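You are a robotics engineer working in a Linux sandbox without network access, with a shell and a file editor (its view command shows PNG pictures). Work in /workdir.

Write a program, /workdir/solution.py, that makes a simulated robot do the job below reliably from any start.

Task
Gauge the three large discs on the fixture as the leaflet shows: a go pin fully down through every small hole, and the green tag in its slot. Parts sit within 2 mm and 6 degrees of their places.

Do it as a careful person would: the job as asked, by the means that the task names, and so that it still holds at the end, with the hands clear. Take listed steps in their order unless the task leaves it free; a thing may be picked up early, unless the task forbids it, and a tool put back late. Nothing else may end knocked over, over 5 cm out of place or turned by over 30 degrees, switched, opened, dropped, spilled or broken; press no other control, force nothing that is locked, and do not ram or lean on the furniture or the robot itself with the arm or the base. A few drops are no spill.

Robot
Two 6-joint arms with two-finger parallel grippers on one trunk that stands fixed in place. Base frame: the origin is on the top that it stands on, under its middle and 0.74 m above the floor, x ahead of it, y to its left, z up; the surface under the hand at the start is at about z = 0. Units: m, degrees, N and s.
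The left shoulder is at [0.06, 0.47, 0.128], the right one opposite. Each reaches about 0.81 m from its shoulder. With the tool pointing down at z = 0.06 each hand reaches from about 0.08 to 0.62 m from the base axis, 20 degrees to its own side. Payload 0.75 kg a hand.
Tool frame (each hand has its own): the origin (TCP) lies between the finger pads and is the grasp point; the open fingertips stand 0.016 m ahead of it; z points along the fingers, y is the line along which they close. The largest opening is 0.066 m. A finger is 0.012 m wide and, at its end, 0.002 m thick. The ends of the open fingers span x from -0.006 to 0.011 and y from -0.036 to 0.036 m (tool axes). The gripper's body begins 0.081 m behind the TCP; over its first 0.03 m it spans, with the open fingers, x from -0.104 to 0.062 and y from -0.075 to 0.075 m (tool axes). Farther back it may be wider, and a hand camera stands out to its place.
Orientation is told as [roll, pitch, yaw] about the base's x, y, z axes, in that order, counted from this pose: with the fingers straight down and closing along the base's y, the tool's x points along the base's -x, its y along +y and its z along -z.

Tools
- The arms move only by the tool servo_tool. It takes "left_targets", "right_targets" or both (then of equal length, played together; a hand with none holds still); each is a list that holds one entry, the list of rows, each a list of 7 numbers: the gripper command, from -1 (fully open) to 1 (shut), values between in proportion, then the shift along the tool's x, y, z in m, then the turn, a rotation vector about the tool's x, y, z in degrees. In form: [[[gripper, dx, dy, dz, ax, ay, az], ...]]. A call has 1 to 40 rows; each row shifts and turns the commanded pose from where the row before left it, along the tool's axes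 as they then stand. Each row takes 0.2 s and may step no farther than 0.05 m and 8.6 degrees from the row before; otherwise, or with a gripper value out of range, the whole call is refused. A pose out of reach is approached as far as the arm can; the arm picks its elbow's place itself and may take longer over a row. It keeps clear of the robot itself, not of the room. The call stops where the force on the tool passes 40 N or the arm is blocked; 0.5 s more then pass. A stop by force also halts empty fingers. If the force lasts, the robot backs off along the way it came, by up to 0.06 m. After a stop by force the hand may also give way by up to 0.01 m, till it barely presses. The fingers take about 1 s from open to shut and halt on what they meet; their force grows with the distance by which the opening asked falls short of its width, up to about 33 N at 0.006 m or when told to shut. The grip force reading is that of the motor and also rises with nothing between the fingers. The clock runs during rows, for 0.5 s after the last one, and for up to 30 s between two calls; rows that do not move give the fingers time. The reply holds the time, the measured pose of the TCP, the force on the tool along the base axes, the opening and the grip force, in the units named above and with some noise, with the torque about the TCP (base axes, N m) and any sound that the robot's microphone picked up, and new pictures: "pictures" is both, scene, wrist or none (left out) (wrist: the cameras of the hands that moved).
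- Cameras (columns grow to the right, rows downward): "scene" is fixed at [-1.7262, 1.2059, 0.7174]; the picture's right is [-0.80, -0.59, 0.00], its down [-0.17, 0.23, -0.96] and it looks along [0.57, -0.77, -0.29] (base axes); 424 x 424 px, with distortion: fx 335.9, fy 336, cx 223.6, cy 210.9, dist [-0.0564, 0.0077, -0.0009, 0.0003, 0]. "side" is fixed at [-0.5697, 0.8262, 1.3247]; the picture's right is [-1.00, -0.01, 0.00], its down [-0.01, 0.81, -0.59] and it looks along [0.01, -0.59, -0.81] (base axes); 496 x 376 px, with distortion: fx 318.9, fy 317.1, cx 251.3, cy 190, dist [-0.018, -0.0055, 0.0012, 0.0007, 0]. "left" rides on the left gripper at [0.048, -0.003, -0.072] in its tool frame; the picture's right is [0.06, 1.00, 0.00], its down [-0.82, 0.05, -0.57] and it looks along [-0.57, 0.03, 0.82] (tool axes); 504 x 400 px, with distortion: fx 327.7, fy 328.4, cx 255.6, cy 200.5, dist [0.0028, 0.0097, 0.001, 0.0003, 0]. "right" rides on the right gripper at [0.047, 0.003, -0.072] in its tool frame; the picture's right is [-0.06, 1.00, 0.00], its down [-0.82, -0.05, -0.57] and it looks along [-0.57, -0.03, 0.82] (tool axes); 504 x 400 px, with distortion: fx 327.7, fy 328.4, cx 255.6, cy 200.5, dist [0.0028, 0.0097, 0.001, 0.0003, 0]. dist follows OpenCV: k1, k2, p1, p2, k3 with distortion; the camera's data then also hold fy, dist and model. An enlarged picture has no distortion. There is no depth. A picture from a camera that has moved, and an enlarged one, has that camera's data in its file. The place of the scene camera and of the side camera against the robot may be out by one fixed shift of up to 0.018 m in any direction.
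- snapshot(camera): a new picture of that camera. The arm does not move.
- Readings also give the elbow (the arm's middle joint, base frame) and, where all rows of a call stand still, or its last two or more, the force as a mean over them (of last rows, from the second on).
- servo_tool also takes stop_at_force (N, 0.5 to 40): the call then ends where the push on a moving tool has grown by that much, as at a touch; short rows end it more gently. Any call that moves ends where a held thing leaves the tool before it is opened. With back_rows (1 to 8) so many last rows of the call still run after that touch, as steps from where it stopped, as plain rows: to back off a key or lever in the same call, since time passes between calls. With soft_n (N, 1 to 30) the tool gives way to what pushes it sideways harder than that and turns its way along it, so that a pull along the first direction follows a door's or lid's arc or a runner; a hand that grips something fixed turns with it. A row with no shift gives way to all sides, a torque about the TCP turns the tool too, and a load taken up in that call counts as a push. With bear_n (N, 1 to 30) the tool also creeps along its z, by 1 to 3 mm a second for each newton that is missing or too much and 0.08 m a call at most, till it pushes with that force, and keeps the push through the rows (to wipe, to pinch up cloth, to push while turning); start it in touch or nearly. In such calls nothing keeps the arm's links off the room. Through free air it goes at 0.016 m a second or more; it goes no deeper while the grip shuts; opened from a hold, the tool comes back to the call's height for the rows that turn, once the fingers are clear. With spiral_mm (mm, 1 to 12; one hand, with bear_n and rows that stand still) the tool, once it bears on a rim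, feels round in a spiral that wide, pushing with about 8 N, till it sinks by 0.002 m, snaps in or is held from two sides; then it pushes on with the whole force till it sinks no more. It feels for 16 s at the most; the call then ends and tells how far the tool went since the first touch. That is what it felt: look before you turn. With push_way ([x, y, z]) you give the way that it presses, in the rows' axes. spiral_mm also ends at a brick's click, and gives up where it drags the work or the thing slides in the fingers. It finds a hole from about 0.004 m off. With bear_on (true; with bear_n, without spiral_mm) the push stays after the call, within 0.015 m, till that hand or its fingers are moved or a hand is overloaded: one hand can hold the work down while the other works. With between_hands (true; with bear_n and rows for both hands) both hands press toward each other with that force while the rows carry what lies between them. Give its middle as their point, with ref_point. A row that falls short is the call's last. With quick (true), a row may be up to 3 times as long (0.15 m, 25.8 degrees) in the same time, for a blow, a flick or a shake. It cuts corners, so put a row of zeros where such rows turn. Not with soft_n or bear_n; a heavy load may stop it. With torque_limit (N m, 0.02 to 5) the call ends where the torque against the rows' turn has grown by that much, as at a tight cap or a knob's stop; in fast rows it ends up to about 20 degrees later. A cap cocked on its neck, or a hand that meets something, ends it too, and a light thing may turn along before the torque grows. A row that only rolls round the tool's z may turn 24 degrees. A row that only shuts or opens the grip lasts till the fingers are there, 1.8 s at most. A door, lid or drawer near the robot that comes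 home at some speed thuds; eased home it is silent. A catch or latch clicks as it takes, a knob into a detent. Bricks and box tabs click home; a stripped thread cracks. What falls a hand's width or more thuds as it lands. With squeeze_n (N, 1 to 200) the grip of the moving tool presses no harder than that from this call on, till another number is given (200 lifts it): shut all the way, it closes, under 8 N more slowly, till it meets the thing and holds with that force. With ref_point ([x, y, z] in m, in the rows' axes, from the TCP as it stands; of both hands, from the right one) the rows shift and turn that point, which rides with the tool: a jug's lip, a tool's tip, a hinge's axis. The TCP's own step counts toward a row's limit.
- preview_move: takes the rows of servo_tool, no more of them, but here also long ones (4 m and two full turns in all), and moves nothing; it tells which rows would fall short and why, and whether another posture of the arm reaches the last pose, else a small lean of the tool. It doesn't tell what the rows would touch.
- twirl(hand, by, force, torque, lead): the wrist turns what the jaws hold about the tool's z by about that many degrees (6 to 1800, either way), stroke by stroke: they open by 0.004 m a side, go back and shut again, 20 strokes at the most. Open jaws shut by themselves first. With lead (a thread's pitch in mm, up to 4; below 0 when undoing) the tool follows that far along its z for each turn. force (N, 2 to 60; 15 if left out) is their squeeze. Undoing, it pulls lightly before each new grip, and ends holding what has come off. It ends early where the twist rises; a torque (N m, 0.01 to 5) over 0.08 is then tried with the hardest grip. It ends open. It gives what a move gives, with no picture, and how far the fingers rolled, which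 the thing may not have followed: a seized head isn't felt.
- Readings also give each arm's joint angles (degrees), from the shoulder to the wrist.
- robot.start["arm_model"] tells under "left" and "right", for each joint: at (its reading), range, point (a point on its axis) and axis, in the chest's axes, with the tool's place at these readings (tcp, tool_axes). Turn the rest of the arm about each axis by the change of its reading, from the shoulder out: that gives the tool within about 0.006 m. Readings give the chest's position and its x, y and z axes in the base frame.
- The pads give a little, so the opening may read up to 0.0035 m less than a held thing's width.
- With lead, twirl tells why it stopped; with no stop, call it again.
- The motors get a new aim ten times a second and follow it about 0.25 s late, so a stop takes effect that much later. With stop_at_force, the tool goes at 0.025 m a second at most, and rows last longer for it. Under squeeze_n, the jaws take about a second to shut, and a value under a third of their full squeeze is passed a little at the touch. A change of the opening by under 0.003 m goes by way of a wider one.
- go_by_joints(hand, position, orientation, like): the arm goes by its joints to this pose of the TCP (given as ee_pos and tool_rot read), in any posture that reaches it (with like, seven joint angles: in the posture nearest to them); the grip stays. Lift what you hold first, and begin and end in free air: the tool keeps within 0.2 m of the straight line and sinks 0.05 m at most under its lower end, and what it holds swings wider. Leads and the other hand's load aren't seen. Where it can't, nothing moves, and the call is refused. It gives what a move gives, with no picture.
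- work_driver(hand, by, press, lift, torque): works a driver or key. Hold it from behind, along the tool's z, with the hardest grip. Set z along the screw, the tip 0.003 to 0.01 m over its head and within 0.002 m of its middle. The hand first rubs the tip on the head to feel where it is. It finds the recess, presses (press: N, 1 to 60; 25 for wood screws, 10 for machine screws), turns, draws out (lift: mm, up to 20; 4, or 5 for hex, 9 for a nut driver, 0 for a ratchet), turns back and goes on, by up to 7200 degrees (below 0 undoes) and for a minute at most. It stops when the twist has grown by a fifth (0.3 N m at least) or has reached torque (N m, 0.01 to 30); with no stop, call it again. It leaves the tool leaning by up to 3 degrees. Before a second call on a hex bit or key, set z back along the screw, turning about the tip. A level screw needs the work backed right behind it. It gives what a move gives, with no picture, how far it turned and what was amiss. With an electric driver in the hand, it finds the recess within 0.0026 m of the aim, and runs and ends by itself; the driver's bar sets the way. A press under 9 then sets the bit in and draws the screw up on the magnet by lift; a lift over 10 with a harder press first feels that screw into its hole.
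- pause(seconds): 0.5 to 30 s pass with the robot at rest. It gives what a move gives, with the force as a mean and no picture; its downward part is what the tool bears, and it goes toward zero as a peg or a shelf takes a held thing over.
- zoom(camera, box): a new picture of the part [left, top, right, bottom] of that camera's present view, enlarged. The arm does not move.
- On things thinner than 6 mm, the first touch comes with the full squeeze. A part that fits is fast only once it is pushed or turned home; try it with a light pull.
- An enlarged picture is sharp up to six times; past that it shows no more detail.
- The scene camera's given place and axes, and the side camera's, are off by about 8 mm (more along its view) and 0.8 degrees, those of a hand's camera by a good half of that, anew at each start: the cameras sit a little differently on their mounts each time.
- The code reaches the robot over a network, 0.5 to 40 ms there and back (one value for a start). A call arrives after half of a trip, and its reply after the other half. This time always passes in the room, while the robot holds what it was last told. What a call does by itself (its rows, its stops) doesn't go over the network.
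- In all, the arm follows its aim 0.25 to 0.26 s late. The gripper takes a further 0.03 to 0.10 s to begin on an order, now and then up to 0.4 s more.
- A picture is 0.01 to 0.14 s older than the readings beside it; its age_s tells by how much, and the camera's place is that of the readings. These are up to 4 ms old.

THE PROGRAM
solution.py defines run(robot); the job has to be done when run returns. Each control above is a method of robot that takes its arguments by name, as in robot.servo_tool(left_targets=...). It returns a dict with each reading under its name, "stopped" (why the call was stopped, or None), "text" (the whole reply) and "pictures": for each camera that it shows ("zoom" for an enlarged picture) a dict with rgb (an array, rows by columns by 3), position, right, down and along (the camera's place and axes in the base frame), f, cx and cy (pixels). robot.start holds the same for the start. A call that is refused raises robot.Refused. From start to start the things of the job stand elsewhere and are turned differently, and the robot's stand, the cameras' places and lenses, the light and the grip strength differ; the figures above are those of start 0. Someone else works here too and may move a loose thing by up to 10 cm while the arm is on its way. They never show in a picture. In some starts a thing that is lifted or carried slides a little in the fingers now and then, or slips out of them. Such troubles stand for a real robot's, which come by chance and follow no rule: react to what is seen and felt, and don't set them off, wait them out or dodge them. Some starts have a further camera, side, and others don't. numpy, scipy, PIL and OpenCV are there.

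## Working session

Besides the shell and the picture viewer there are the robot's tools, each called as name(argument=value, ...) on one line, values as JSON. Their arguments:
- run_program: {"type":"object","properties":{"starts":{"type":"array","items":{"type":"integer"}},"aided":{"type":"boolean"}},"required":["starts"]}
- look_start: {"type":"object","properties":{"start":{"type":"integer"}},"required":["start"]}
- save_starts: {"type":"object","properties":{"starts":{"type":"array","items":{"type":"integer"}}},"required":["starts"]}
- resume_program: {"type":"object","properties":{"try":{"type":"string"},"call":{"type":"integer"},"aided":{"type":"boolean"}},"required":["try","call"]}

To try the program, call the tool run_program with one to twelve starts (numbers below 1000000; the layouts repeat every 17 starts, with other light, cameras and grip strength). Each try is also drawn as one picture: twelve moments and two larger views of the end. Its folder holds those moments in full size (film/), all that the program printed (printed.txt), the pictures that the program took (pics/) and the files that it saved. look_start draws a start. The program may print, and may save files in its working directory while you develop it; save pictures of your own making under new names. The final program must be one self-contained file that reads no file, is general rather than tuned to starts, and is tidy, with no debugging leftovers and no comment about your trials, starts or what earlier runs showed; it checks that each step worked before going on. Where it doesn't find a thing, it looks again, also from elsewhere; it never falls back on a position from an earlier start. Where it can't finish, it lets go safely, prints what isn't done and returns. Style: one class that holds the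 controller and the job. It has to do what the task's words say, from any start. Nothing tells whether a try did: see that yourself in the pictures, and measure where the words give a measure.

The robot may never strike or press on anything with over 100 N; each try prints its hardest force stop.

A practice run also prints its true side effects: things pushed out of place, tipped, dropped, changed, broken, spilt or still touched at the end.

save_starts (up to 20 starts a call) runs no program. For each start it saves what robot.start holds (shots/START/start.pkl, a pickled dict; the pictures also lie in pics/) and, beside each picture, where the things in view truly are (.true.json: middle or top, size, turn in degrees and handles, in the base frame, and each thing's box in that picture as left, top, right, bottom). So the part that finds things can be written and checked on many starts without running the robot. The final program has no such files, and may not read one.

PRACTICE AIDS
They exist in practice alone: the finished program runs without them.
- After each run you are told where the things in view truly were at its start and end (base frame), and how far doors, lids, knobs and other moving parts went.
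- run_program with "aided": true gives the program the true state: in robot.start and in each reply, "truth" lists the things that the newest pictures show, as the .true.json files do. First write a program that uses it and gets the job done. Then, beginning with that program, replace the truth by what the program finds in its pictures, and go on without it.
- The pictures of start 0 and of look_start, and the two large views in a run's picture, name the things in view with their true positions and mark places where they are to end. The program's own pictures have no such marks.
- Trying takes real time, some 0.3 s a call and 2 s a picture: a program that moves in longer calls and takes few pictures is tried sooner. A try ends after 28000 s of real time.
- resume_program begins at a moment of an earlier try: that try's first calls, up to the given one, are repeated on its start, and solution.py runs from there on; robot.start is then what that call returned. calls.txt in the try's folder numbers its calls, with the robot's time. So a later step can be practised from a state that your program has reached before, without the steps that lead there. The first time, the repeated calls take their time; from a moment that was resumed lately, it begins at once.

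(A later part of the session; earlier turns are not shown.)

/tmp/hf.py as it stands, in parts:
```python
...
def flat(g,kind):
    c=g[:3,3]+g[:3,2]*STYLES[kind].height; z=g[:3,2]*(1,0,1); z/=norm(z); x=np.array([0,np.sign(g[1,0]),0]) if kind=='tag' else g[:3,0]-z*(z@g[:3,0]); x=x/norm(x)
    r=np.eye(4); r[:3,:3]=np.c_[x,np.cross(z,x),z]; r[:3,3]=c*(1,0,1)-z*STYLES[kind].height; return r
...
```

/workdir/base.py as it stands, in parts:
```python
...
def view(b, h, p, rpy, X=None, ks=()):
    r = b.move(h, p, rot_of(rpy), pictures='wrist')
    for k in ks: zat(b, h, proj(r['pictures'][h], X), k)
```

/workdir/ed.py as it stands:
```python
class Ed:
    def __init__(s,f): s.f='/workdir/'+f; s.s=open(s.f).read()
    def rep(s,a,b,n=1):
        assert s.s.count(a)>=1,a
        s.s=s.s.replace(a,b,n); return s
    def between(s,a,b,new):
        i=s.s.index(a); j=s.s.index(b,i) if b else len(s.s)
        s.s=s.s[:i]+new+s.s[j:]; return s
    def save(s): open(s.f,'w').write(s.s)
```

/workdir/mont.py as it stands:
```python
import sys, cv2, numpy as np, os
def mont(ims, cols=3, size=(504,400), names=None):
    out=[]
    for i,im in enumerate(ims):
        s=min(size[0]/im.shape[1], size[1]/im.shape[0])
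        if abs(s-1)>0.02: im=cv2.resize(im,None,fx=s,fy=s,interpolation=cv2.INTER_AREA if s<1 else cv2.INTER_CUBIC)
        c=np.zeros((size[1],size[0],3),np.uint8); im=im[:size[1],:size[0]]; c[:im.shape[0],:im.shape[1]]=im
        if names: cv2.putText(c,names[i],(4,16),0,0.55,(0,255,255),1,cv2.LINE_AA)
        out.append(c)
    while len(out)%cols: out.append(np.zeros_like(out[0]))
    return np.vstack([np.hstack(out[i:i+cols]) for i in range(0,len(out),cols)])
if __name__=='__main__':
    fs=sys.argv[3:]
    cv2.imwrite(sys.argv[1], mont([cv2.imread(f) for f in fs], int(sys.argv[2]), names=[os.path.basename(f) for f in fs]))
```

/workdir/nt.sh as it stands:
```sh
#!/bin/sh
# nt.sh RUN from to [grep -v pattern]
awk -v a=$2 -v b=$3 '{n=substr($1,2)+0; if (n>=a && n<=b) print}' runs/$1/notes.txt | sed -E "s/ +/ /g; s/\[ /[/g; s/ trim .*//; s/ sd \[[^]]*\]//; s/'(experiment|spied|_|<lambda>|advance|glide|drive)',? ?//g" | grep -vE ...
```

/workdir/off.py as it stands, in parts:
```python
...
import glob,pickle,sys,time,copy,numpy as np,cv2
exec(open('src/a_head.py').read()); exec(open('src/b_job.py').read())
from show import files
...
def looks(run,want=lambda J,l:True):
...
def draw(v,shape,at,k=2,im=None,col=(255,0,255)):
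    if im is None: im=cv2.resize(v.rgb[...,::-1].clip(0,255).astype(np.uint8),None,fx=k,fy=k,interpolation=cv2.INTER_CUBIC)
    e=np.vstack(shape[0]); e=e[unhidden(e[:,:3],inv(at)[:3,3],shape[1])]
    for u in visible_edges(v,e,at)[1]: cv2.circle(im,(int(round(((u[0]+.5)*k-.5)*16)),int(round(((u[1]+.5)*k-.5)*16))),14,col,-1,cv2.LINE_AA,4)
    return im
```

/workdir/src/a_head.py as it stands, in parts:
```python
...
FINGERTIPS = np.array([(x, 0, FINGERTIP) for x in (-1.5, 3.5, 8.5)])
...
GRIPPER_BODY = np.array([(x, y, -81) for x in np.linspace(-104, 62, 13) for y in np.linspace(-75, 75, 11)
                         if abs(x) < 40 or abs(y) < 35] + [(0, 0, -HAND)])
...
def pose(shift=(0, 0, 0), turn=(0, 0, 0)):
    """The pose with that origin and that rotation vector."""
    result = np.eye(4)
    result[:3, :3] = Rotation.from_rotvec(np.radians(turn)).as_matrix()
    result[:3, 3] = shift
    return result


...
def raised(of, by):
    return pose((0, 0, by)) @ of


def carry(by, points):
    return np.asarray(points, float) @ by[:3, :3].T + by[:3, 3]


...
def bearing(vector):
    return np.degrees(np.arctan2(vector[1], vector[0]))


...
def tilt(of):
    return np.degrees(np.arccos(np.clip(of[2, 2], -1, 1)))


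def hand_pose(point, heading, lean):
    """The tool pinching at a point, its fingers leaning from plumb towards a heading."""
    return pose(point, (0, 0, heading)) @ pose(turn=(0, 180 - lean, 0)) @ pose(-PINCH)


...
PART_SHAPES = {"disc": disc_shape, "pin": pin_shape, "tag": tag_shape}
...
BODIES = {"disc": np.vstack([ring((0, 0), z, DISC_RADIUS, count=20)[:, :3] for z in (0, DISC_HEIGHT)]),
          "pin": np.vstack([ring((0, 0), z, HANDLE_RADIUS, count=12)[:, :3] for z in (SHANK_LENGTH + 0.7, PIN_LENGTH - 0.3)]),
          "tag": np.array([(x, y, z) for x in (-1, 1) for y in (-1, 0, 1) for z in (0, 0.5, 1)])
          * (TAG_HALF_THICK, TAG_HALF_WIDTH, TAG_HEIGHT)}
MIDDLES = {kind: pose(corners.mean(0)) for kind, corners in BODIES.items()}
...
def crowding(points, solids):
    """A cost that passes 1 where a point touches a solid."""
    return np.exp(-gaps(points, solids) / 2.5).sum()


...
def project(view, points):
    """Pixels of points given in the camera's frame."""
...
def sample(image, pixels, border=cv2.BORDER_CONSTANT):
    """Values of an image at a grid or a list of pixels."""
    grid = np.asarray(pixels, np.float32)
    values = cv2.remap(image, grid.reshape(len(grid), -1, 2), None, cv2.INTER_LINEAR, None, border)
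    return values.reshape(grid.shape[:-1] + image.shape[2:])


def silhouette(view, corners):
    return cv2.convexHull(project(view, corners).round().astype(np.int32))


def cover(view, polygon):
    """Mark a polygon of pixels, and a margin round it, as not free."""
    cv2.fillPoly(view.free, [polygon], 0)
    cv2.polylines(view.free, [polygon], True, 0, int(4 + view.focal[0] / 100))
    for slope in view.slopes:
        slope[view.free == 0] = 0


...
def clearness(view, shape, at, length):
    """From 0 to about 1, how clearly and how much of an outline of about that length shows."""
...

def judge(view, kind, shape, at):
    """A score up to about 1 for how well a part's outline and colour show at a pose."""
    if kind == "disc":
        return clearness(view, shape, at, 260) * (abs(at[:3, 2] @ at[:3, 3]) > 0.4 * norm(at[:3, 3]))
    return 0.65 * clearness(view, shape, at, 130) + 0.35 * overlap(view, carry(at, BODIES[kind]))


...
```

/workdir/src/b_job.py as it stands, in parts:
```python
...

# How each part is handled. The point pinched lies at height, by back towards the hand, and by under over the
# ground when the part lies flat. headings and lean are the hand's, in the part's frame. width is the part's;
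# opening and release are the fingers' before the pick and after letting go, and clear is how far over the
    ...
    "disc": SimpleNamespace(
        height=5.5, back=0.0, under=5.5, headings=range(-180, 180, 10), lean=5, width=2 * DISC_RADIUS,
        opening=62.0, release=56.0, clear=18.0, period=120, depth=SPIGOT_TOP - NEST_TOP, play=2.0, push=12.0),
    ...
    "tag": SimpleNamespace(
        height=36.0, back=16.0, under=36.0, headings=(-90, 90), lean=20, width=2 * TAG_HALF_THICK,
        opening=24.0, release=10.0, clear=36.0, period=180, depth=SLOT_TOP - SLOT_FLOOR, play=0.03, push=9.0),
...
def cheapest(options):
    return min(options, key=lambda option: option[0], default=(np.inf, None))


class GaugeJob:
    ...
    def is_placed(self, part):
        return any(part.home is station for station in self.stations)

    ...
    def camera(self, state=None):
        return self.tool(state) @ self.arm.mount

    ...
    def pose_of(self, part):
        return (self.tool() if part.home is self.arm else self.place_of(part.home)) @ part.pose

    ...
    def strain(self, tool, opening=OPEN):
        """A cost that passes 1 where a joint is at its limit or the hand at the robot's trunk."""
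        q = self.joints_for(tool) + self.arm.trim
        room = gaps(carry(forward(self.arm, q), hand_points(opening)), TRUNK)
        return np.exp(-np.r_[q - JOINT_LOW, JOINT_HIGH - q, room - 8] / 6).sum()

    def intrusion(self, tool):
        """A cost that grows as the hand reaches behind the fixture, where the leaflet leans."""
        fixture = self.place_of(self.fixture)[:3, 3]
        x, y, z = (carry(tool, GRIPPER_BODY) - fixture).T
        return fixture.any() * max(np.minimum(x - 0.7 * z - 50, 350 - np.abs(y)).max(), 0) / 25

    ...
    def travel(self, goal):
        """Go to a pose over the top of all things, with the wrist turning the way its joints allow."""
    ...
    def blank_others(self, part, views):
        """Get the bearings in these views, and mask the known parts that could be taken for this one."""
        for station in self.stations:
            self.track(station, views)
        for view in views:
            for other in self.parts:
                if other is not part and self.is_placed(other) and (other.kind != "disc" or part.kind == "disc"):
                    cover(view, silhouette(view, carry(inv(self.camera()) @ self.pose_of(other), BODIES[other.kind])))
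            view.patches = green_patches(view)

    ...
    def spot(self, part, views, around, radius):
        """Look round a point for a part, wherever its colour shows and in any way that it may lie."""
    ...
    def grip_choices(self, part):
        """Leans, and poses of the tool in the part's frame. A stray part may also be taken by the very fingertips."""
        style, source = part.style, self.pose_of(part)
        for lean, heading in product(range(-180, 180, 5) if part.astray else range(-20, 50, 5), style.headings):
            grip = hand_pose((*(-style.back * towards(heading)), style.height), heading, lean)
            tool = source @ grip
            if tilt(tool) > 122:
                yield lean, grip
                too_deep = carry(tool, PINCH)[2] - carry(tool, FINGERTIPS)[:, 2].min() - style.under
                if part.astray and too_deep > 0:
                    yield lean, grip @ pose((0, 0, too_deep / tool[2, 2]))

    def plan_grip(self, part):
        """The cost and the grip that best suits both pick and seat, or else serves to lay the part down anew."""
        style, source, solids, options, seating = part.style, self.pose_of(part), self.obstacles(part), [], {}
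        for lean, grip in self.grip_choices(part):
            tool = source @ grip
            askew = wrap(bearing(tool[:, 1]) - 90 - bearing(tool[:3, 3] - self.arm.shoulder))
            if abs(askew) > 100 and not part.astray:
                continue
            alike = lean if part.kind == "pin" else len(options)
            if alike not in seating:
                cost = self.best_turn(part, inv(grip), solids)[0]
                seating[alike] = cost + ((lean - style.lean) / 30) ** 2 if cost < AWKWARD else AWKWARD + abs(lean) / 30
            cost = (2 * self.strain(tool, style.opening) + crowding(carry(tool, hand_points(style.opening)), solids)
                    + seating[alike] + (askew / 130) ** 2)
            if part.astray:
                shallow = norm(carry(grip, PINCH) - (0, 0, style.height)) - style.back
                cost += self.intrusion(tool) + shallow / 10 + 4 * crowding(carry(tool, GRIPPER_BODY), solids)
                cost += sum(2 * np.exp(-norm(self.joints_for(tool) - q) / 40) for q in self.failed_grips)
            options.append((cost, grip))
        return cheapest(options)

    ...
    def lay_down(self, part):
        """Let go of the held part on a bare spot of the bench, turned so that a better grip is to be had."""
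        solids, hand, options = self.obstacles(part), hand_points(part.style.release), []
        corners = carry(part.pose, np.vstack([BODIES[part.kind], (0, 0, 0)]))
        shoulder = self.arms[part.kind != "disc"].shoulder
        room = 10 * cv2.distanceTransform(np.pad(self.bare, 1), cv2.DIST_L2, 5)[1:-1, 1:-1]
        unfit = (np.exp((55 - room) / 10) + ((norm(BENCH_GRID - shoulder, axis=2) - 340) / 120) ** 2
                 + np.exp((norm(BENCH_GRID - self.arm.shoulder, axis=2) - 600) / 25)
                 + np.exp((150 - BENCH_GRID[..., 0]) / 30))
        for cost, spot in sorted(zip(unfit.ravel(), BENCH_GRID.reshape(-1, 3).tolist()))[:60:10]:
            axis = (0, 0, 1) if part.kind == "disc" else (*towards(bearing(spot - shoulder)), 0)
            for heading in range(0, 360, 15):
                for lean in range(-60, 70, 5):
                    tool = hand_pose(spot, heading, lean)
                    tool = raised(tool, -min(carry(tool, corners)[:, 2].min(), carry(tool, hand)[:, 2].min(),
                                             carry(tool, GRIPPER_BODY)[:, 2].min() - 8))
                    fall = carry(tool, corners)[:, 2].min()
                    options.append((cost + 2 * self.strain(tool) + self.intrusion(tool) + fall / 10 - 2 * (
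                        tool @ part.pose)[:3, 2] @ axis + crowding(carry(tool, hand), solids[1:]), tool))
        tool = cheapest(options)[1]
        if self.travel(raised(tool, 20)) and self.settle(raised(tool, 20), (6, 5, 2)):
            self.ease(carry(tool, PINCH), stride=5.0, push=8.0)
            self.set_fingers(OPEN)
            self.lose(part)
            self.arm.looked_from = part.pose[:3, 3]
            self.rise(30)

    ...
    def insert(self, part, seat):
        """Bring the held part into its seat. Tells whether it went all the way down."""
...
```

View /workdir/my/b1.png

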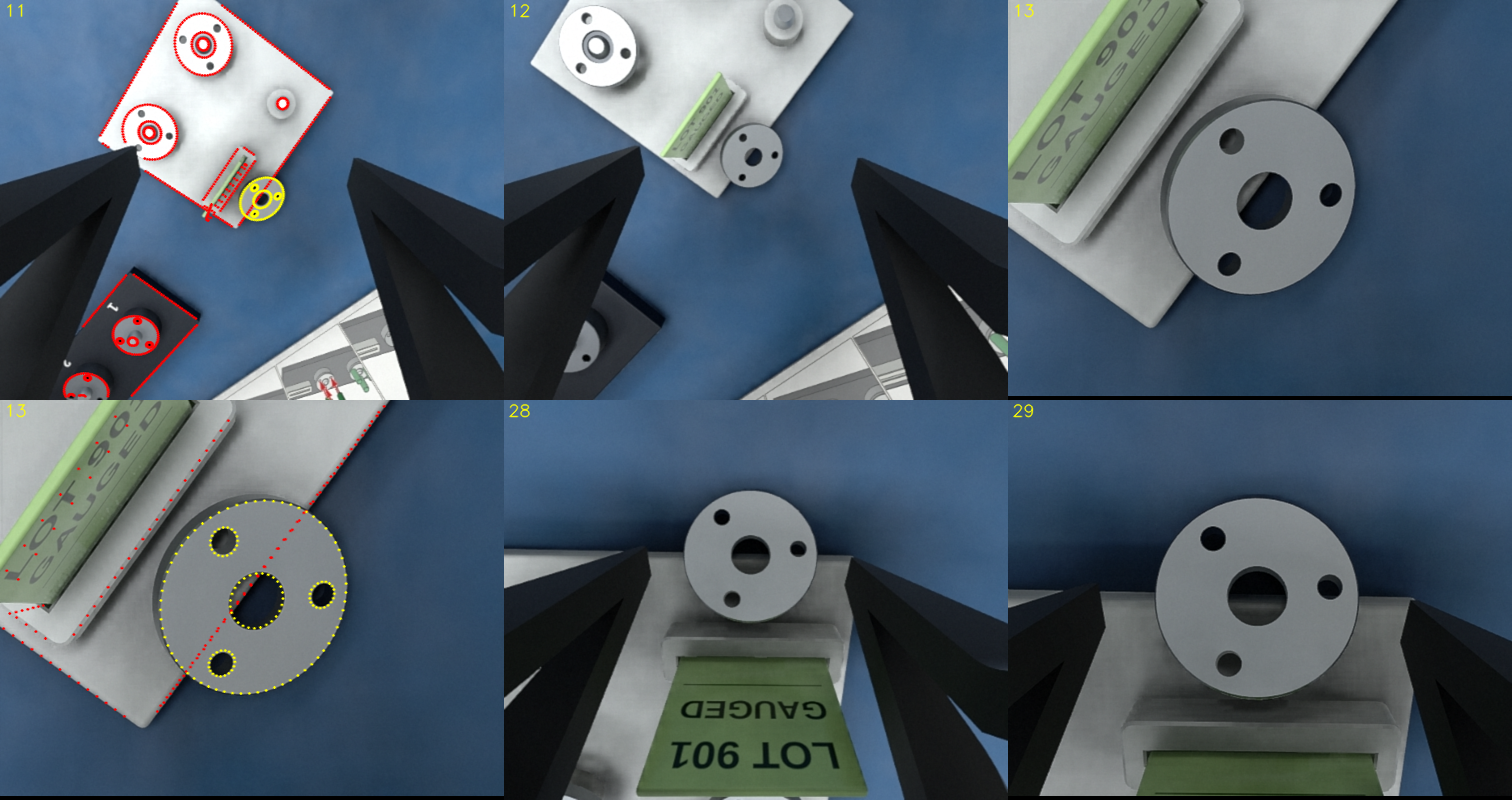

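View /workdir/my/b2.png

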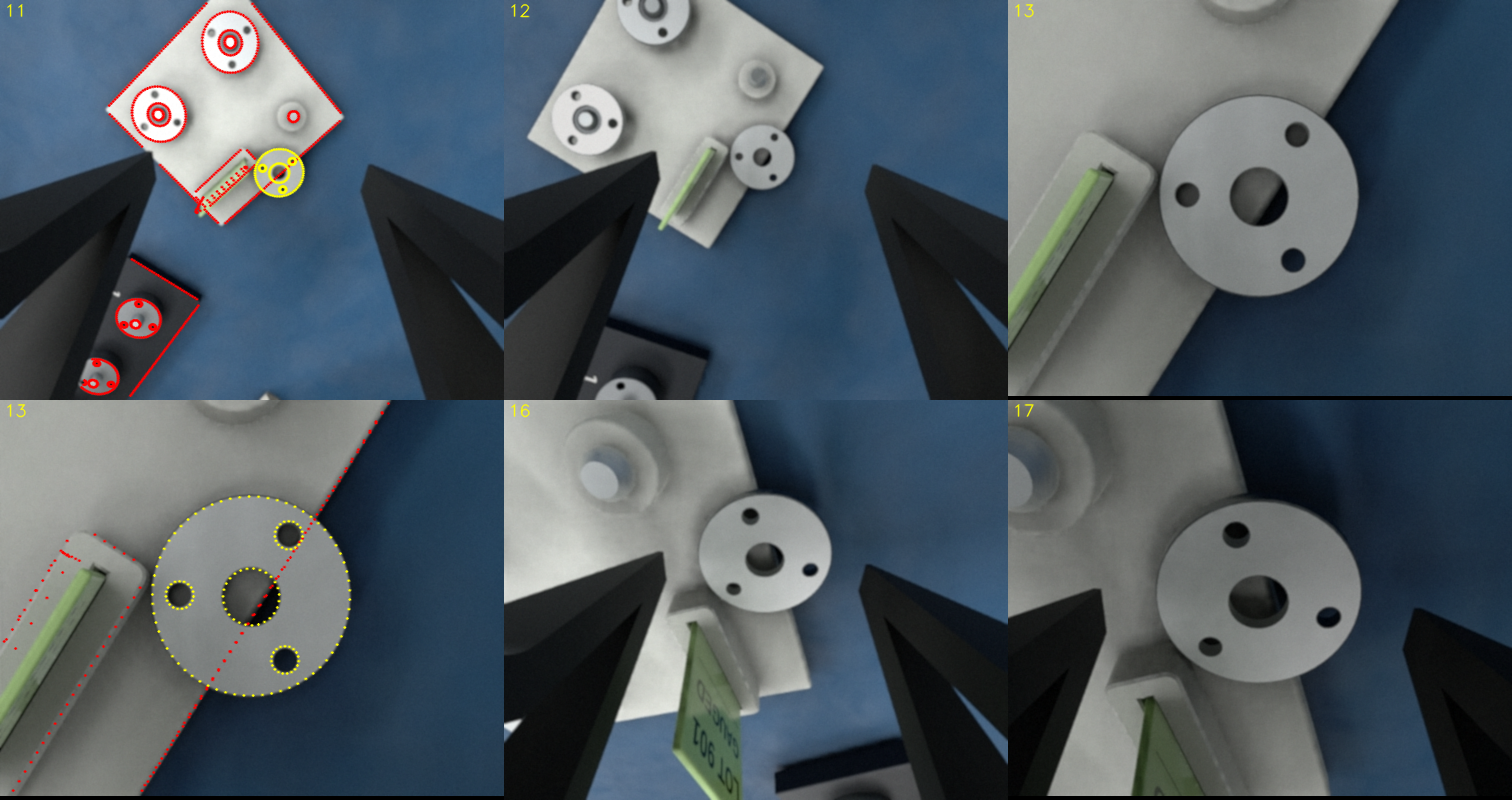

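```bash
cd /workdir && for s in 118 117; do echo "#### $s"; W=190 ./nt.sh 024_start$s 28 130 "see |settle True|MOUNT|FIND|PLAN right|SEARCH|from None" | head -48; done
```

```text
#### 118
[29 p10] ease (0.0 -0.0 -12.9 F7) (0.2 -0.4 -7.3 F-8) (-0.2 -0.1 -0.3 F-7)
[29 p10] ===== disc 1 from left t 49.2
[31 p10] STOPPED ['work', 'put', 'put', 'insert', 'travel', 'move', ] DEV SLIP in row 5
[32 p10] ease (0.0 -0.0 -6.0 F0) (0.5 1.8 8.7 F-6)
[34 p11] stray 3467 0.75 [64.4 267.1 10.9] tilt 6 way -176
[37 p13] stray 280 0.72 [63.7 266.8 11.3] tilt 176 way -70
[37 p13] PLAN left disc cost 17.16 lean 140.0 heading -121.42 q [103. 14. 127. -14. 76. -10.] strain 0.0 gap -4.4
[37 p13] ===== disc 1 from stand t 67.0
[37 p13] PLAN left disc cost 17.16 lean 140.0 heading -121.42 q [103. 14. 127. -14. 76. -10.] strain 0.0 gap -4.4
[40 p15] stray 1 0.66 [63.2 266.5 11.6] tilt 179 way -73 moved [-0.6 0. -0.3 2.3 0.3 0.3]
[45 p17] stray 1 0.6 [62.7 266.1 11.9] tilt 179 way -170 moved [-0.6 0.1 -0.4 1.6 -0.8 0.1]
[50 p17] ease (-0.7 1.4 20.1 F2) (-0.2 1.6 16.7 F4) (0.6 1.0 12.5 F4) (0.5 0.4 9.4 F9) (0.6 0.3 9.2 F14)
[53 p17] ease (-0.0 -0.0 -17.9 F14) (-0.3 -1.8 -16.1 F-5) (0.0 -1.1 -8.3 F-7) (0.6 -0.6 -0.7 F-7)
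[55 p18] stray 3098 0.73 [64.1 266.5 10.9] tilt 8 way 105
[58 p20] stray 280 0.73 [63.9 266.6 10.7] tilt 179 way -16
[58 p20] PLAN left disc cost 15.72 lean -130.0 heading -181.5 q [52. 11. 139. 38. 71. -157.] strain 0.15 gap -3.34
[58 p20] ===== disc 1 from stand t 109.5
[58 p20] PLAN left disc cost 15.72 lean -130.0 heading -181.5 q [52. 11. 139. 38. 71. -157.] strain 0.15 gap -3.34
[61 p22] stray 1 0.0 [63.9 266.6 10.7] tilt 179 way -16 moved [-0. 0. 0. -0. -0. 0.]
[63 p23] stray 3069 0.75 [63. 266.5 9.7] tilt 6 way -69
[66 p25] stray 280 0.73 [63.4 266.4 10.8] tilt 179 way -44
[66 p25] PLAN left disc cost 16.77 lean -180.0 heading -141.57 q [91. -12. 149. -1. 42. -50.] strain 0.31 gap -1.54
[66 p25] ===== disc 1 from stand t 141.5
[66 p25] PLAN left disc cost 16.77 lean -180.0 heading -141.57 q [91. -12. 149. -1. 42. -50.] strain 0.31 gap -1.54
[69 p27] stray 1 0.71 [63.2 266.4 11.1] tilt 179 way -108 moved [-0.2 -0.1 -0.3 0.5 -1.1 -0.1]
[73 p29] stray 1 0.69 [62.9 266.3 11.2] tilt 179 way -81 moved [-0.3 -0.1 -0.1 -0.4 0.3 -0.1]
[76 p29] ease (1.1 -1.7 22.8 F3) (0.1 -0.8 18.7 F5) (0.1 -0.0 14.6 F6) (0.2 -0.3 11.8 F18)
[79 p29] ease (-0.0 0.0 -17.9 F18) (0.4 -1.2 -13.0 F-8) (-1.0 0.3 -6.8 F-7) (-0.1 -0.9 1.8 F-8)
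[81 p30] stray 3203 0.73 [64. 266.6 9.3] tilt 4 way 129
[84 p32] stray 280 0.74 [63.9 266.7 10.8] tilt 179 way -17
[84 p32] PLAN left disc cost 16.55 lean -180.0 heading 18.34 q [89. -12. 149. -1. 43. 108.] strain 0.84 gap -1.07
[84 p32] ===== disc 1 from stand t 180.7
[84 p32] PLAN left disc cost 16.55 lean -180.0 heading 18.34 q [89. -12. 149. -1. 43. 108.] strain 0.84 gap -1.07
[87 p34] stray 1 0.61 [64.2 267.2 11.3] tilt 179 way 10 moved [0.5 -0.4 -0.5 0.4 0.1 0. ]
[91 p36] stray 1 0.59 [63.8 266.8 11.7] tilt 179 way -38 moved [-0.5 0.3 -0.4 -0.9 -0.2 0.3]
[94 p36] ease (0.6 0.4 19.4 F1) (0.3 1.1 15.3 F4) (0.3 0.4 11.4 F5) (0.3 -0.5 11.1 F36)
[97 p36] ease (-0.0 0.0 -17.9 F36) (-0.7 -0.1 -15.6 F-8) (-0.3 -0.5 -7.2 F-7) (-0.2 -0.5 0.5 F-7)
[99 p37] stray 3138 0.75 [64.3 266.6 10.9] tilt 10 way -132
[102 p39] stray 280 0.74 [64.3 266.6 11. ] tilt 177 way -47
[102 p39] PLAN left disc cost 18.76 lean 145.0 heading -131.72 q [106. 10. 131. -17. 71. -15.] strain 0.0 gap -4.02
[102 p39] ===== disc 1 from stand t 223.8
[104 p39] TEXT ['work', 'pick', 'travel', 'move', ] right hand out of reach, approached as far as the arm can: row 16 (row 16: the arm would meet the robot's body; short by 0.022 m and 3.0 d
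[106 p40] stray 4331 0.39 [109.5 -114. 43.1] tilt 69 way -5
[109 p41] stray 3206 0.73 [64.3 266.3 10. ] tilt 4 way 106
[112 p43] stray 280 0.72 [64.3 266.6 11.1] tilt 178 way -73
[112 p43] PLAN left disc cost 18.21 lean 155.0 heading -131.65 q [102. 3. 136. -15. 63. -20.] strain 0.01 gap -3.65
[112 p43] ===== disc 1 from stand t 282.9
[112 p43] PLAN left disc cost 18.21 lean 155.0 heading -131.65 q [102. 3. 136. -15. 63. -20.] strain 0.01 gap -3.65
#### 117
[29 p10] ease (0.0 0.0 -12.9 F5) (0.0 -0.1 -6.6 F-7) (0.4 -0.3 1.6 F-7)
[29 p10] ===== disc 1 from left t 48.1
[31 p10] STOPPED ['work', 'put', 'put', 'insert', 'travel', 'move', ] DEV SLIP in row 5
[32 p10] ease (0.0 0.0 -6.0 F-3) (0.0 1.1 8.9 F-6)
[34 p11] stray 3082 0.74 [262.4 285.2 9. ] tilt 20 way 3
[37 p13] stray 263 0.76 [263.4 285.8 8.3] tilt 161 way -175
[37 p13] PLAN left disc cost 13.04 lean -155.0 heading 0.64 q [44. -2. 138. -5. 39. 49.] strain 0.02 gap -0.89
[37 p13] ===== disc 1 from stand t 64.9
[37 p13] PLAN left disc cost 13.04 lean -155.0 heading 0.64 q [44. -2. 138. -5. 39. 49.] strain 0.02 gap -0.89
[40 p15] stray 1 0.69 [264.1 286. 9.6] tilt 161 way -176 moved [0.3 0. -1.5 0.2 0.2 -0.3]
[45 p17] stray 1 0.68 [264.2 286.4 9.9] tilt 161 way -176 moved [0.1 -0.4 -0.3 0.2 0.1 -0. ]
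[48 p17] ease (-0.8 0.1 22.2 F2) (-1.1 0.3 17.6 F5) (-0.6 0.0 12.5 F5) (-0.0 -0.3 10.4 F16)
[51 p17] ease (0.0 -0.0 -18.0 F16) (0.8 -0.1 -14.7 F-7) (0.6 0.5 -6.0 F-6) (-0.2 0.8 0.2 F-7)
[53 p18] stray 3581 0.72 [263.1 285.2 7.7] tilt 19 way 6
[56 p20] stray 255 0.76 [263.6 285.3 8.2] tilt 161 way -175
[56 p20] PLAN left disc cost 13.89 lean -140.0 heading 9.98 q [57. -3. 142. -33. 39. 92.] strain 0.04 gap -1.02
[56 p20] ===== disc 1 from stand t 107.5
[56 p20] PLAN left disc cost 13.89 lean -140.0 heading 9.98 q [57. -3. 142. -33. 39. 92.] strain 0.04 gap -1.02
[59 p22] stray 1 0.0 [263.6 285.3 8.2] tilt 161 way -175 moved [0. -0. 0. -0. -0. -0.]
[61 p23] stray 3789 0.73 [263.4 285. 9.1] tilt 19 way 4
[64 p25] stray 255 0.76 [263.8 285.5 8.3] tilt 161 way -175
[64 p25] PLAN left disc cost 13.97 lean 160.0 heading -169.91 q [44. 1. 134. -2. 46. -124.] strain 0.01 gap -1.04
[64 p25] ===== disc 1 from stand t 137.5
[64 p25] PLAN left disc cost 13.97 lean 160.0 heading -169.91 q [44. 1. 134. -2. 46. -124.] strain 0.01 gap -1.04
[67 p27] stray 1 0.74 [264.2 285.6 9.7] tilt 161 way -172 moved [-0.1 -0.1 -1.5 -0.9 -0.3 -0. ]
[70 p29] stray 1 0.72 [264.2 285.9 9.6] tilt 162 way -175 moved [0.1 -0.2 0.1 0.7 1.1 -0.3]
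[73 p29] ease (-0.6 1.8 20.9 F4) (0.4 0.7 15.8 F3) (0.6 -0.3 10.9 F4) (0.8 -0.4 10.2 F22)
[76 p29] ease (0.0 -0.0 -17.9 F22) (1.0 -0.8 -14.5 F-6) (0.4 -0.7 -6.7 F-6) (-0.7 0.3 0.8 F-7)
[78 p30] stray 3472 0.74 [263.5 285. 7.7] tilt 19 way 6
[81 p32] stray 263 0.74 [264.3 285.3 8.4] tilt 161 way -175
[81 p32] PLAN left disc cost 14.86 lean -130.0 heading 10.09 q [65. -2. 145. -49. 41. 114.] strain 0.04 gap -1.52
[81 p32] ===== disc 1 from stand t 179.4
[81 p32] PLAN left disc cost 14.86 lean -130.0 heading 10.09 q [65. -2. 145. -49. 41. 114.] strain 0.04 gap -1.52
[84 p34] stray 1 0.0 [264.3 285.3 8.4] tilt 161 way -175 moved [-0. -0. -0. -0. 0. -0.]
[86 p35] stray 4040 0.74 [263.7 284.7 9. ] tilt 19 way 4
[89 p37] stray 220 0.76 [264.3 285.3 8. ] tilt 161 way -175
[89 p37] PLAN left disc cost 15.33 lean 145.0 heading -169.82 q [54. -2. 140. -24. 39. -97.] strain 0.03 gap -1.39
[89 p37] ===== disc 1 from stand t 214.1
[89 p37] PLAN left disc cost 15.33 lean 145.0 heading -169.82 q [54. -2. 140. -24. 39. -97.] strain 0.03 gap -1.39
[92 p39] stray 1 0.76 [264.8 285.4 9.7] tilt 160 way -175 moved [-0.1 -0.1 -1.7 0. -0.3 -0. ]
[95 p41] stray 1 0.73 [264.8 285.7 9.6] tilt 159 way -175 moved [0.1 -0.2 0.1 0.4 -1.2 0.1]
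[99 p41] ease (0.5 0.0 20.5 F5) (1.0 -0.1 16.1 F4) (0.8 -0.9 11.6 F5) (0.6 -0.6 7.6 F5) (1.6 -0.6 4.8 F12)
[100 p41] fingers 0 42.9 28.1
[102 p43] stray 1 0.65 [264.9 288. 9.1] tilt 159 way -177 moved [1. -2.1 0.4 0.4 0.2 2.1]
[104 p43] ease (0.0 -0.0 -13.0 F11) (-2.5 -1.7 -8.6 F-7) (-1.7 -2.6 -0.4 F-8)
[104 p43] ===== disc 1 from left t 245.3
[104 p43] LAY disc 1 lean 143.56
[109 p43] ease (-5.4 -0.5 15.7 F3) (-6.2 -0.6 10.5 F3) (-3.1 -0.3 5.0 F3) (-1.8 -0.6 1.4 F11)
```

```bash
cd /workdir && for s in 113 111 125; do echo "#### $s"; W=150 ./nt.sh 024_start$s 0 900 "see |settle True|MOUNT|FIND|PLAN|ease|fingers|held|measure" | tail -42 | head -16; done
```

```text
#### 113
[14 p6] ===== disc 1 from stand t 28.7
[16 p7] ===== disc 1 from stand t 33.4
[29 p10] ===== disc 1 from left t 49.4
[31 p10] STOPPED ['work', 'put', 'put', 'insert', 'travel', 'move', ] DEV SLIP in row 5
[32 p10] ===== disc 1 from None t 54.3
[32 p10] SEARCH disc 1
[34 p11] stray 4949 0.4 [166.3 296.1 24.6] tilt 32 way 14
[36 p12] stray 5201 0.45 [152. 31.5 37.6] tilt 165 way -148
[39 p14] stray 315 0.35 [154.9 19.7 20.3] tilt 178 way -5
[41 p15] stray 5133 0.37 [167. 297.1 29.7] tilt 43 way 18
[43 p16] stray 4474 0.33 [346. 282.7 22.5] tilt 51 way -133
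[45 p17] stray 3004 0.32 [205. 366.3 37.1] tilt 151 way 109
[47 p18] stray 6879 0.36 [427.1 169.6 12.6] tilt 73 way -168
[49 p19] stray 6488 0.39 [155.2 -51.9 45.7] tilt 112 way -107
[51 p20] stray 6110 0.45 [171.4 294.5 15.2] tilt 30 way 22
[54 p22] stray 245 0.42 [170.3 296.6 26. ] tilt 152 way 33
#### 111
[37 p13] stray 315 0.7 [305. 306.3 19.5] tilt 21 way 93
[37 p13] ===== disc 1 from stand t 72.7
[40 p15] stray 1 0.74 [304.5 306.2 19.6] tilt 21 way 94 moved [-0.5 0.1 0. -0.3 -0.4 0. ]
[45 p17] stray 1 0.7 [308.1 310.3 19.8] tilt 21 way 95 moved [4.8 1.9 1.6 0. -0.3 0.6]
[53 p19] stray 1 0.53 [310.2 310.9 19.6] tilt 20 way 94 moved [2.2 -0.3 -0.1 0.6 0.1 -0.6]
[55 p19] ===== disc 1 from left t 113.2
[77 p25] ===== disc 2 from stand t 138.0
[79 p26] ===== disc 2 from stand t 144.6
[91 p29] ===== disc 2 from left t 158.8
[93 p29] STOPPED ['work', 'put', 'put', 'insert', 'travel', 'move', ] DEV SLIP in row 5
[94 p29] ===== disc 2 from None t 163.0
[94 p29] SEARCH disc 2
[96 p30] stray 4147 0.41 [251.3 261.5 23.2] tilt 46 way -45
[98 p31] stray 5175 0.5 [253.4 261.8 28.6] tilt 36 way -175
[101 p33] stray 210 0.48 [251.9 262.2 26.9] tilt 46 way -46
[103 p34] stray 5916 0.49 [251.5 262.5 26.6] tilt 46 way -47
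#### 125
[51 p19] stray 1 0.59 [115.4 301.2 20. ] tilt 20 way 97 moved [1.4 0.9 0.7 -0. -1. 2.4]
[53 p19] ===== disc 1 from left t 105.8
[72 p23] ===== disc 1 from left t 129.4
[92 p29] ===== disc 2 from stand t 147.4
[94 p30] ===== disc 2 from stand t 152.3
[105 p33] ===== disc 2 from left t 164.1
[107 p33] STOPPED ['work', 'put', 'put', 'insert', 'travel', 'move', ] DEV SLIP in row 5
[108 p33] ===== disc 2 from None t 169.0
[108 p33] SEARCH disc 2
[110 p34] stray 3131 0.45 [73.8 224.9 21.1] tilt 58 way 155
[113 p36] stray 210 0.49 [70.4 226.6 24.1] tilt 36 way -2
[115 p37] stray 5470 0.35 [171.3 -50.3 46.7] tilt 103 way -87
[117 p38] stray 3353 0.43 [70.6 226.1 24.1] tilt 35 way -3
[120 p40] stray 209 0.51 [70.7 226.1 23.8] tilt 36 way -2
[122 p41] stray 4231 0.35 [165.4 -33.1 62.5] tilt 94 way -82
[124 p42] stray 5711 0.48 [73. 224.9 20.9] tilt 25 way 113
```

```bash
cd /workdir && python3 show.py 024_start113 3 1 11 -21 22 && cp my/a.png my/b1.png && python3 show.py 024_start111 3 1 30 -32 33 && cp my/a.png my/b2.png && python3 show.py 024_start125 3 1 34 -35 36 && python3 -c "
import cv2,numpy as np
cv2.imwrite('my/a.png',np.vstack([cv2.imread('my/'+f+'.png') for f in ('b1','b2','a')]))"; W=220 ./nt.sh 024_start117 104 140 "see |MOUNT|FIND|PLAN right|SEARCH|from None" | head -20
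```

```text
[104 p43] ease (0.0 -0.0 -13.0 F11) (-2.5 -1.7 -8.6 F-7) (-1.7 -2.6 -0.4 F-8)
[104 p43] ===== disc 1 from left t 245.3
[104 p43] LAY disc 1 lean 143.56
[106 p43] settle True 1 from [-6.5 -0.1 -1.6] to [-5.4 -0.5 -4.3] [0.8 1.7 0.3]
[109 p43] ease (-5.4 -0.5 15.7 F3) (-6.2 -0.6 10.5 F3) (-3.1 -0.3 5.0 F3) (-1.8 -0.6 1.4 F11)
[110 p43] fingers 66.0 65.8 0.0
[114 p43] ease (0.0 0.0 -30.0 F4) (3.5 0.2 -22.3 F-7) (3.8 0.2 -12.6 F-7) (2.3 0.3 -5.2 F-6) (0.9 0.4 2.0 F-6)
[114 p43] LAY done True [359. 330. 20.] tilt 84 way -105
[116 p44] stray 1275 0.29 [251.8 269.7 37.2] tilt 114 way -177
[118 p45] stray 1334 0.29 [357.7 335.6 13.4] tilt 67 way -114
[120 p46] stray 1479 0.32 [246.3 275.8 37.9] tilt 110 way -169
[122 p47] stray 3626 0.39 [443.9 62.9 8.8] tilt 51 way -135
[124 p48] stray 3076 0.28 [236.7 282.4 60.1] tilt 112 way -1
[126 p49] stray 3714 0.32 [353.3 142.7 27.7] tilt 74 way 102
[128 p50] stray 6495 0.37 [439.6 125.1 24.3] tilt 112 way 62
[130 p51] stray 3214 0.42 [247.2 -57.6 39.9] tilt 160 way -104
[133 p53] stray 315 0.3 [250.9 -63.6 21.7] tilt 179 way -37
[135 p54] stray 5661 0.25 [-33.7 449.4 13.8] tilt 145 way -5
[137 p55] stray 2538 0.38 [212.6 352.4 36.3] tilt 114 way -3
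[139 p56] stray 8567 0.38 [433.8 -184.9 22.7] tilt 77 way -14
```

View /workdir/my/a.png

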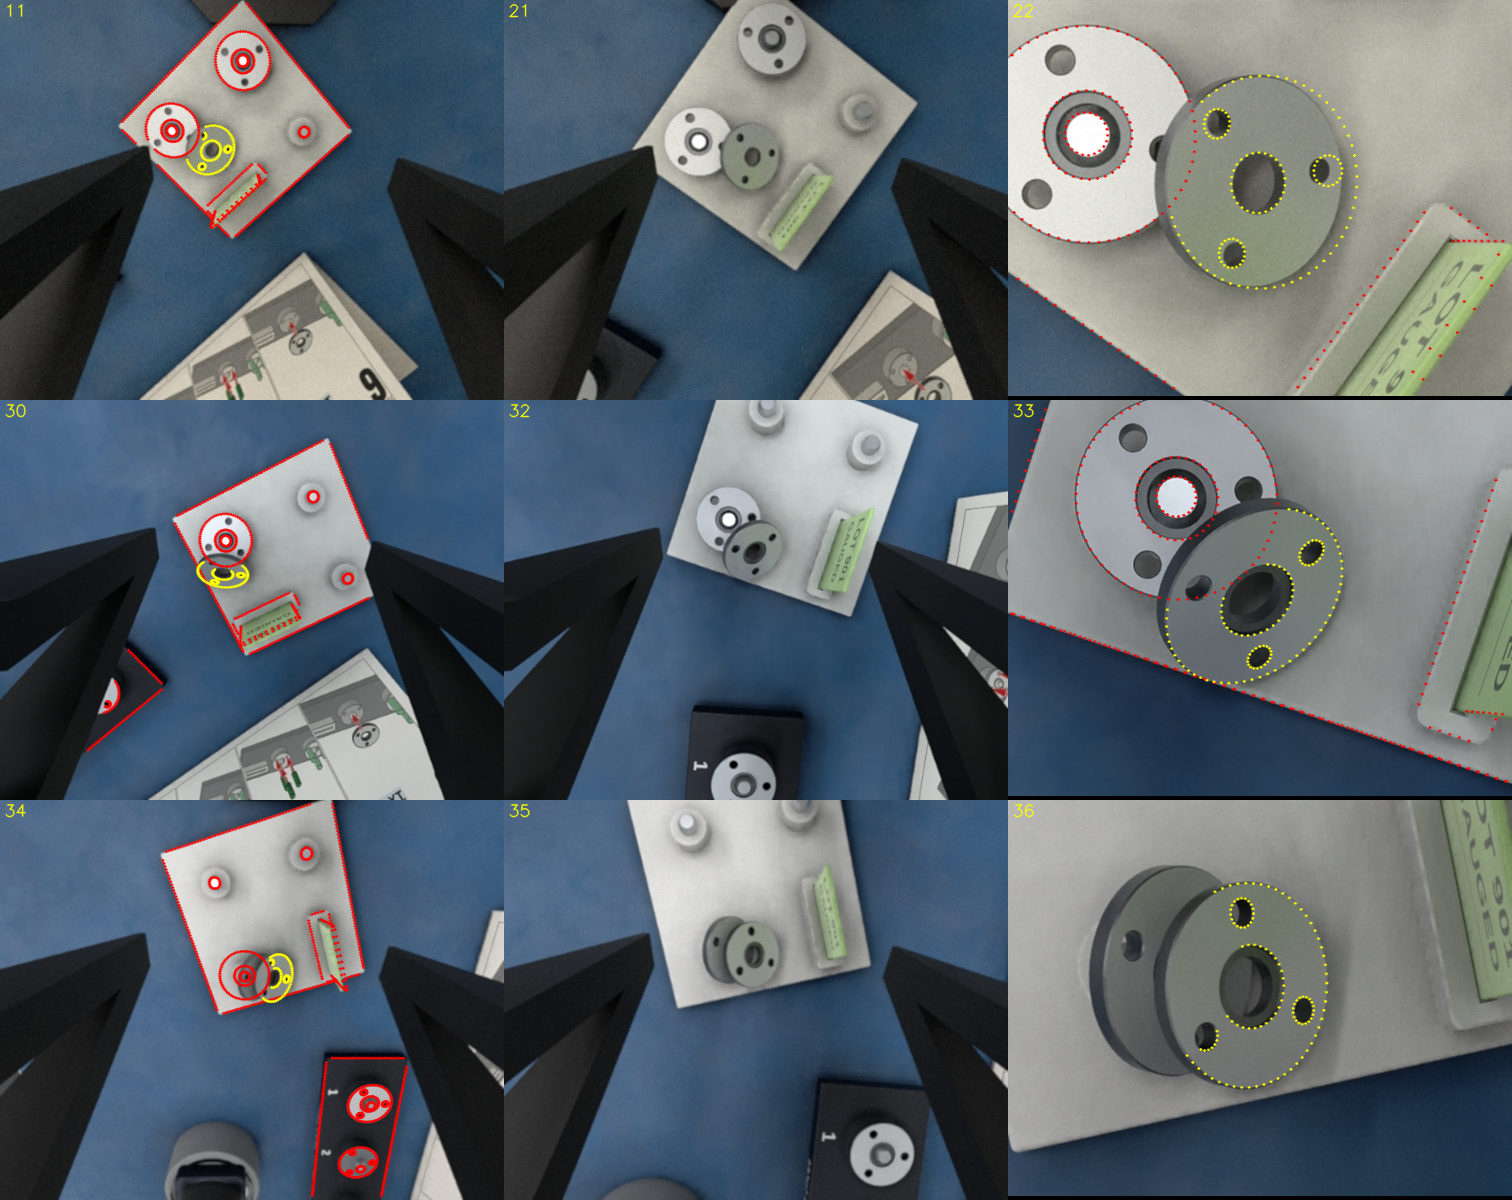

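```bash
cd /workdir && cp src/a_head.py src/a_head_v6.py && cp src/b_job.py src/b_job_v6.py && cat > /tmp/e.py <<'EOF'
import sys; sys.path.insert(0,'/workdir')
from ed import Ed
a=Ed('src/a_head.py')
a.rep('''def judge(view, kind, shape, at):
    """A score up to about 1 for how well a part's outline and colour show at a pose."""
    if kind == "disc":
        return clearness(view, shape, at, 260) * (abs(at[:3, 2] @ at[:3, 3]) > 0.4 * norm(at[:3, 3]))
''','''def squareness(at):
    """The cosine between a thing's axis and the line of sight to it."""
    return abs(at[:3, 2] @ at[:3, 3]) / norm(at[:3, 3])


def judge(view, kind, shape, at):
    """A score up to about 1 for how well a part's outline and colour show at a pose."""
    if kind == "disc":
        bore_shows = squareness(at) > 0.4 and sample(view.free, project(view, at[None, :3, 3]))[0]
        return clearness(view, shape, at, 260) if bore_shows else 0.0
''').save()
b=Ed('src/b_job.py')
b.rep('''        """Get the bearings in these views, and mask the known parts that could be taken for this one."""''',
'''        """Get the bearings in these views, and mask the known parts; of a disc only the bore, as another may lean on it."""''')
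b.rep('''                if other is not part and self.is_placed(other) and (other.kind != "disc" or part.kind == "disc"):
                    cover(view, silhouette(view, carry(inv(self.camera()) @ self.pose_of(other), BODIES[other.kind])))
''','''                if other is not part and self.is_placed(other):
                    body = BODIES[other.kind] * ((0.35, 0.35, 1) if other.kind == "disc" else 1)
                    cover(view, silhouette(view, carry(inv(self.camera()) @ self.pose_of(other), body)))
''')
b.between('''            tool = source @ grip
            if tilt(tool) > 122:''','''    def plan_grip''','''            tool = source @ grip
            edge_on = part.astray and part.kind == "disc" and squareness(inv(grip @ self.arm.mount)) < 0.5
            if tilt(tool) > 122 and not edge_on:
                yield lean, grip
                too_deep = (source @ MIDDLES[part.kind])[2, 3] - style.under - carry(tool, FINGERTIPS)[:, 2].min()
                if part.astray and too_deep > 0:
                    yield lean, inv(source) @ raised(tool, too_deep)

''')
b.rep('''# How each part is handled. The point pinched lies at height, by back towards the hand, and by under over the
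# ground when the part lies flat. headings''','''# How each part is handled. The point pinched lies at height, and by back towards the hand; under is how high
# its middle is when it lies flat. headings''')
b.rep("height=5.5, back=0.0, under=5.5,","height=5.5, back=0.0, under=2.5,")
b.rep("back=16.0, under=36.0,","back=16.0, under=28.0,")
b.between('''                for lean in range(-60, 70, 5):''','''        tool = cheapest(options)[1]
        if self.travel(raised(tool, 20))''','''                for lean in range(-60, 80, 5):
                    tool = hand_pose(spot, heading, lean)
                    tool = raised(tool, -min(carry(tool, corners)[:, 2].min(), carry(tool, hand)[:, 2].min(),
                                             carry(tool, GRIPPER_BODY)[:, 2].min() - 8))
                    fall, facing = carry(tool, corners)[:, 2].min(), (tool @ part.pose)[:3, 2] @ axis
                    # A disc only has to be well past its edge to tip face up.
                    gain = 2 * facing + 12 * np.clip(facing, 0, 0.33) * (part.kind == "disc")
                    options.append((cost + 2 * self.strain(tool) + self.intrusion(tool) + fall / 10 - gain
                                    + crowding(carry(tool, hand), solids[1:]), tool))
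''')
b.save()
EOF
python3 /tmp/e.py && cat > t21.py <<'EOF'
"""t21.py RUN id... : spot offline at these pictures"""
from off import *
from mont import mont
ims=[];names=[]
for arg in sys.argv[1:]:
    run,ids=arg.split(':'); ids=[int(x) for x in ids.split(',')]
    for J,V,l in looks(run,lambda J,l:l['ids'][-1] in ids):
        part=next(p for p in J.parts if p.home is None); t=time.time()
        cam=J.camera(); ray=cam[:3,:3]@(0,-0.15,1); xy=(cam[:3,3]+ray*(15-cam[2,3])/ray[2])
        s,at=J.spot(part,V,xy,192 if len(V)==1 else 16)
        print(run,l['ids'],round(s,2),(at@MIDDLES[part.kind])[:3,3].round(1),round(tilt(at)),round(bearing(at[:,2])),round(time.time()-t,1),flush=True)
        seen=inv(J.camera())@at; ims.append(draw(V[-1],PART_SHAPES[part.kind](inv(seen)[:3,3]),seen,1)); names.append(f"{run[-3:]} {l['ids'][-1]} {s:.2f}")
cv2.imwrite('my/a.png',mont(ims,3,(504,400),names))
EOF
OMP_NUM_THREADS=1 python3 t21.py 024_start113:11,12,14,15,22 024_start111:30,31,33 024_start125:34,36,37,40
```

```text
024_start113 [11] 0.43 [166.2 295.9  22.4] 30 11 13.9
024_start113 [12] 0.51 [166.5 296.7  26.3] 34 19 12.0
024_start113 [13, 14] 0.35 [154.9  19.7  20.3] 179 -6 2.5
024_start113 [15] 0.43 [165.3 296.5  24. ] 30 32 14.7
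024_start113 [21, 22] 0.56 [168.5 296.1  22.1] 150 -164 2.8
024_start111 [30] 0.57 [251.3 261.4  22.7] 45 -46 12.4
024_start111 [31] 0.63 [254.6 262.7  21.8] 35 170 15.9
024_start111 [32, 33] 0.63 [251.9 262.3  26.5] 45 -46 3.1
024_start125 [34] 0.64 [ 70.7 226.2  23. ] 37 -2 9.2
024_start125 [35, 36] 0.61 [ 70.5 226.5  24.2] 36 -2 2.4
024_start125 [37] 0.51 [ 70.8 227.5  17.3] 36 -5 12.0
024_start125 [39, 40] 0.62 [ 70.7 226.   24.3] 36 -2 2.1
```

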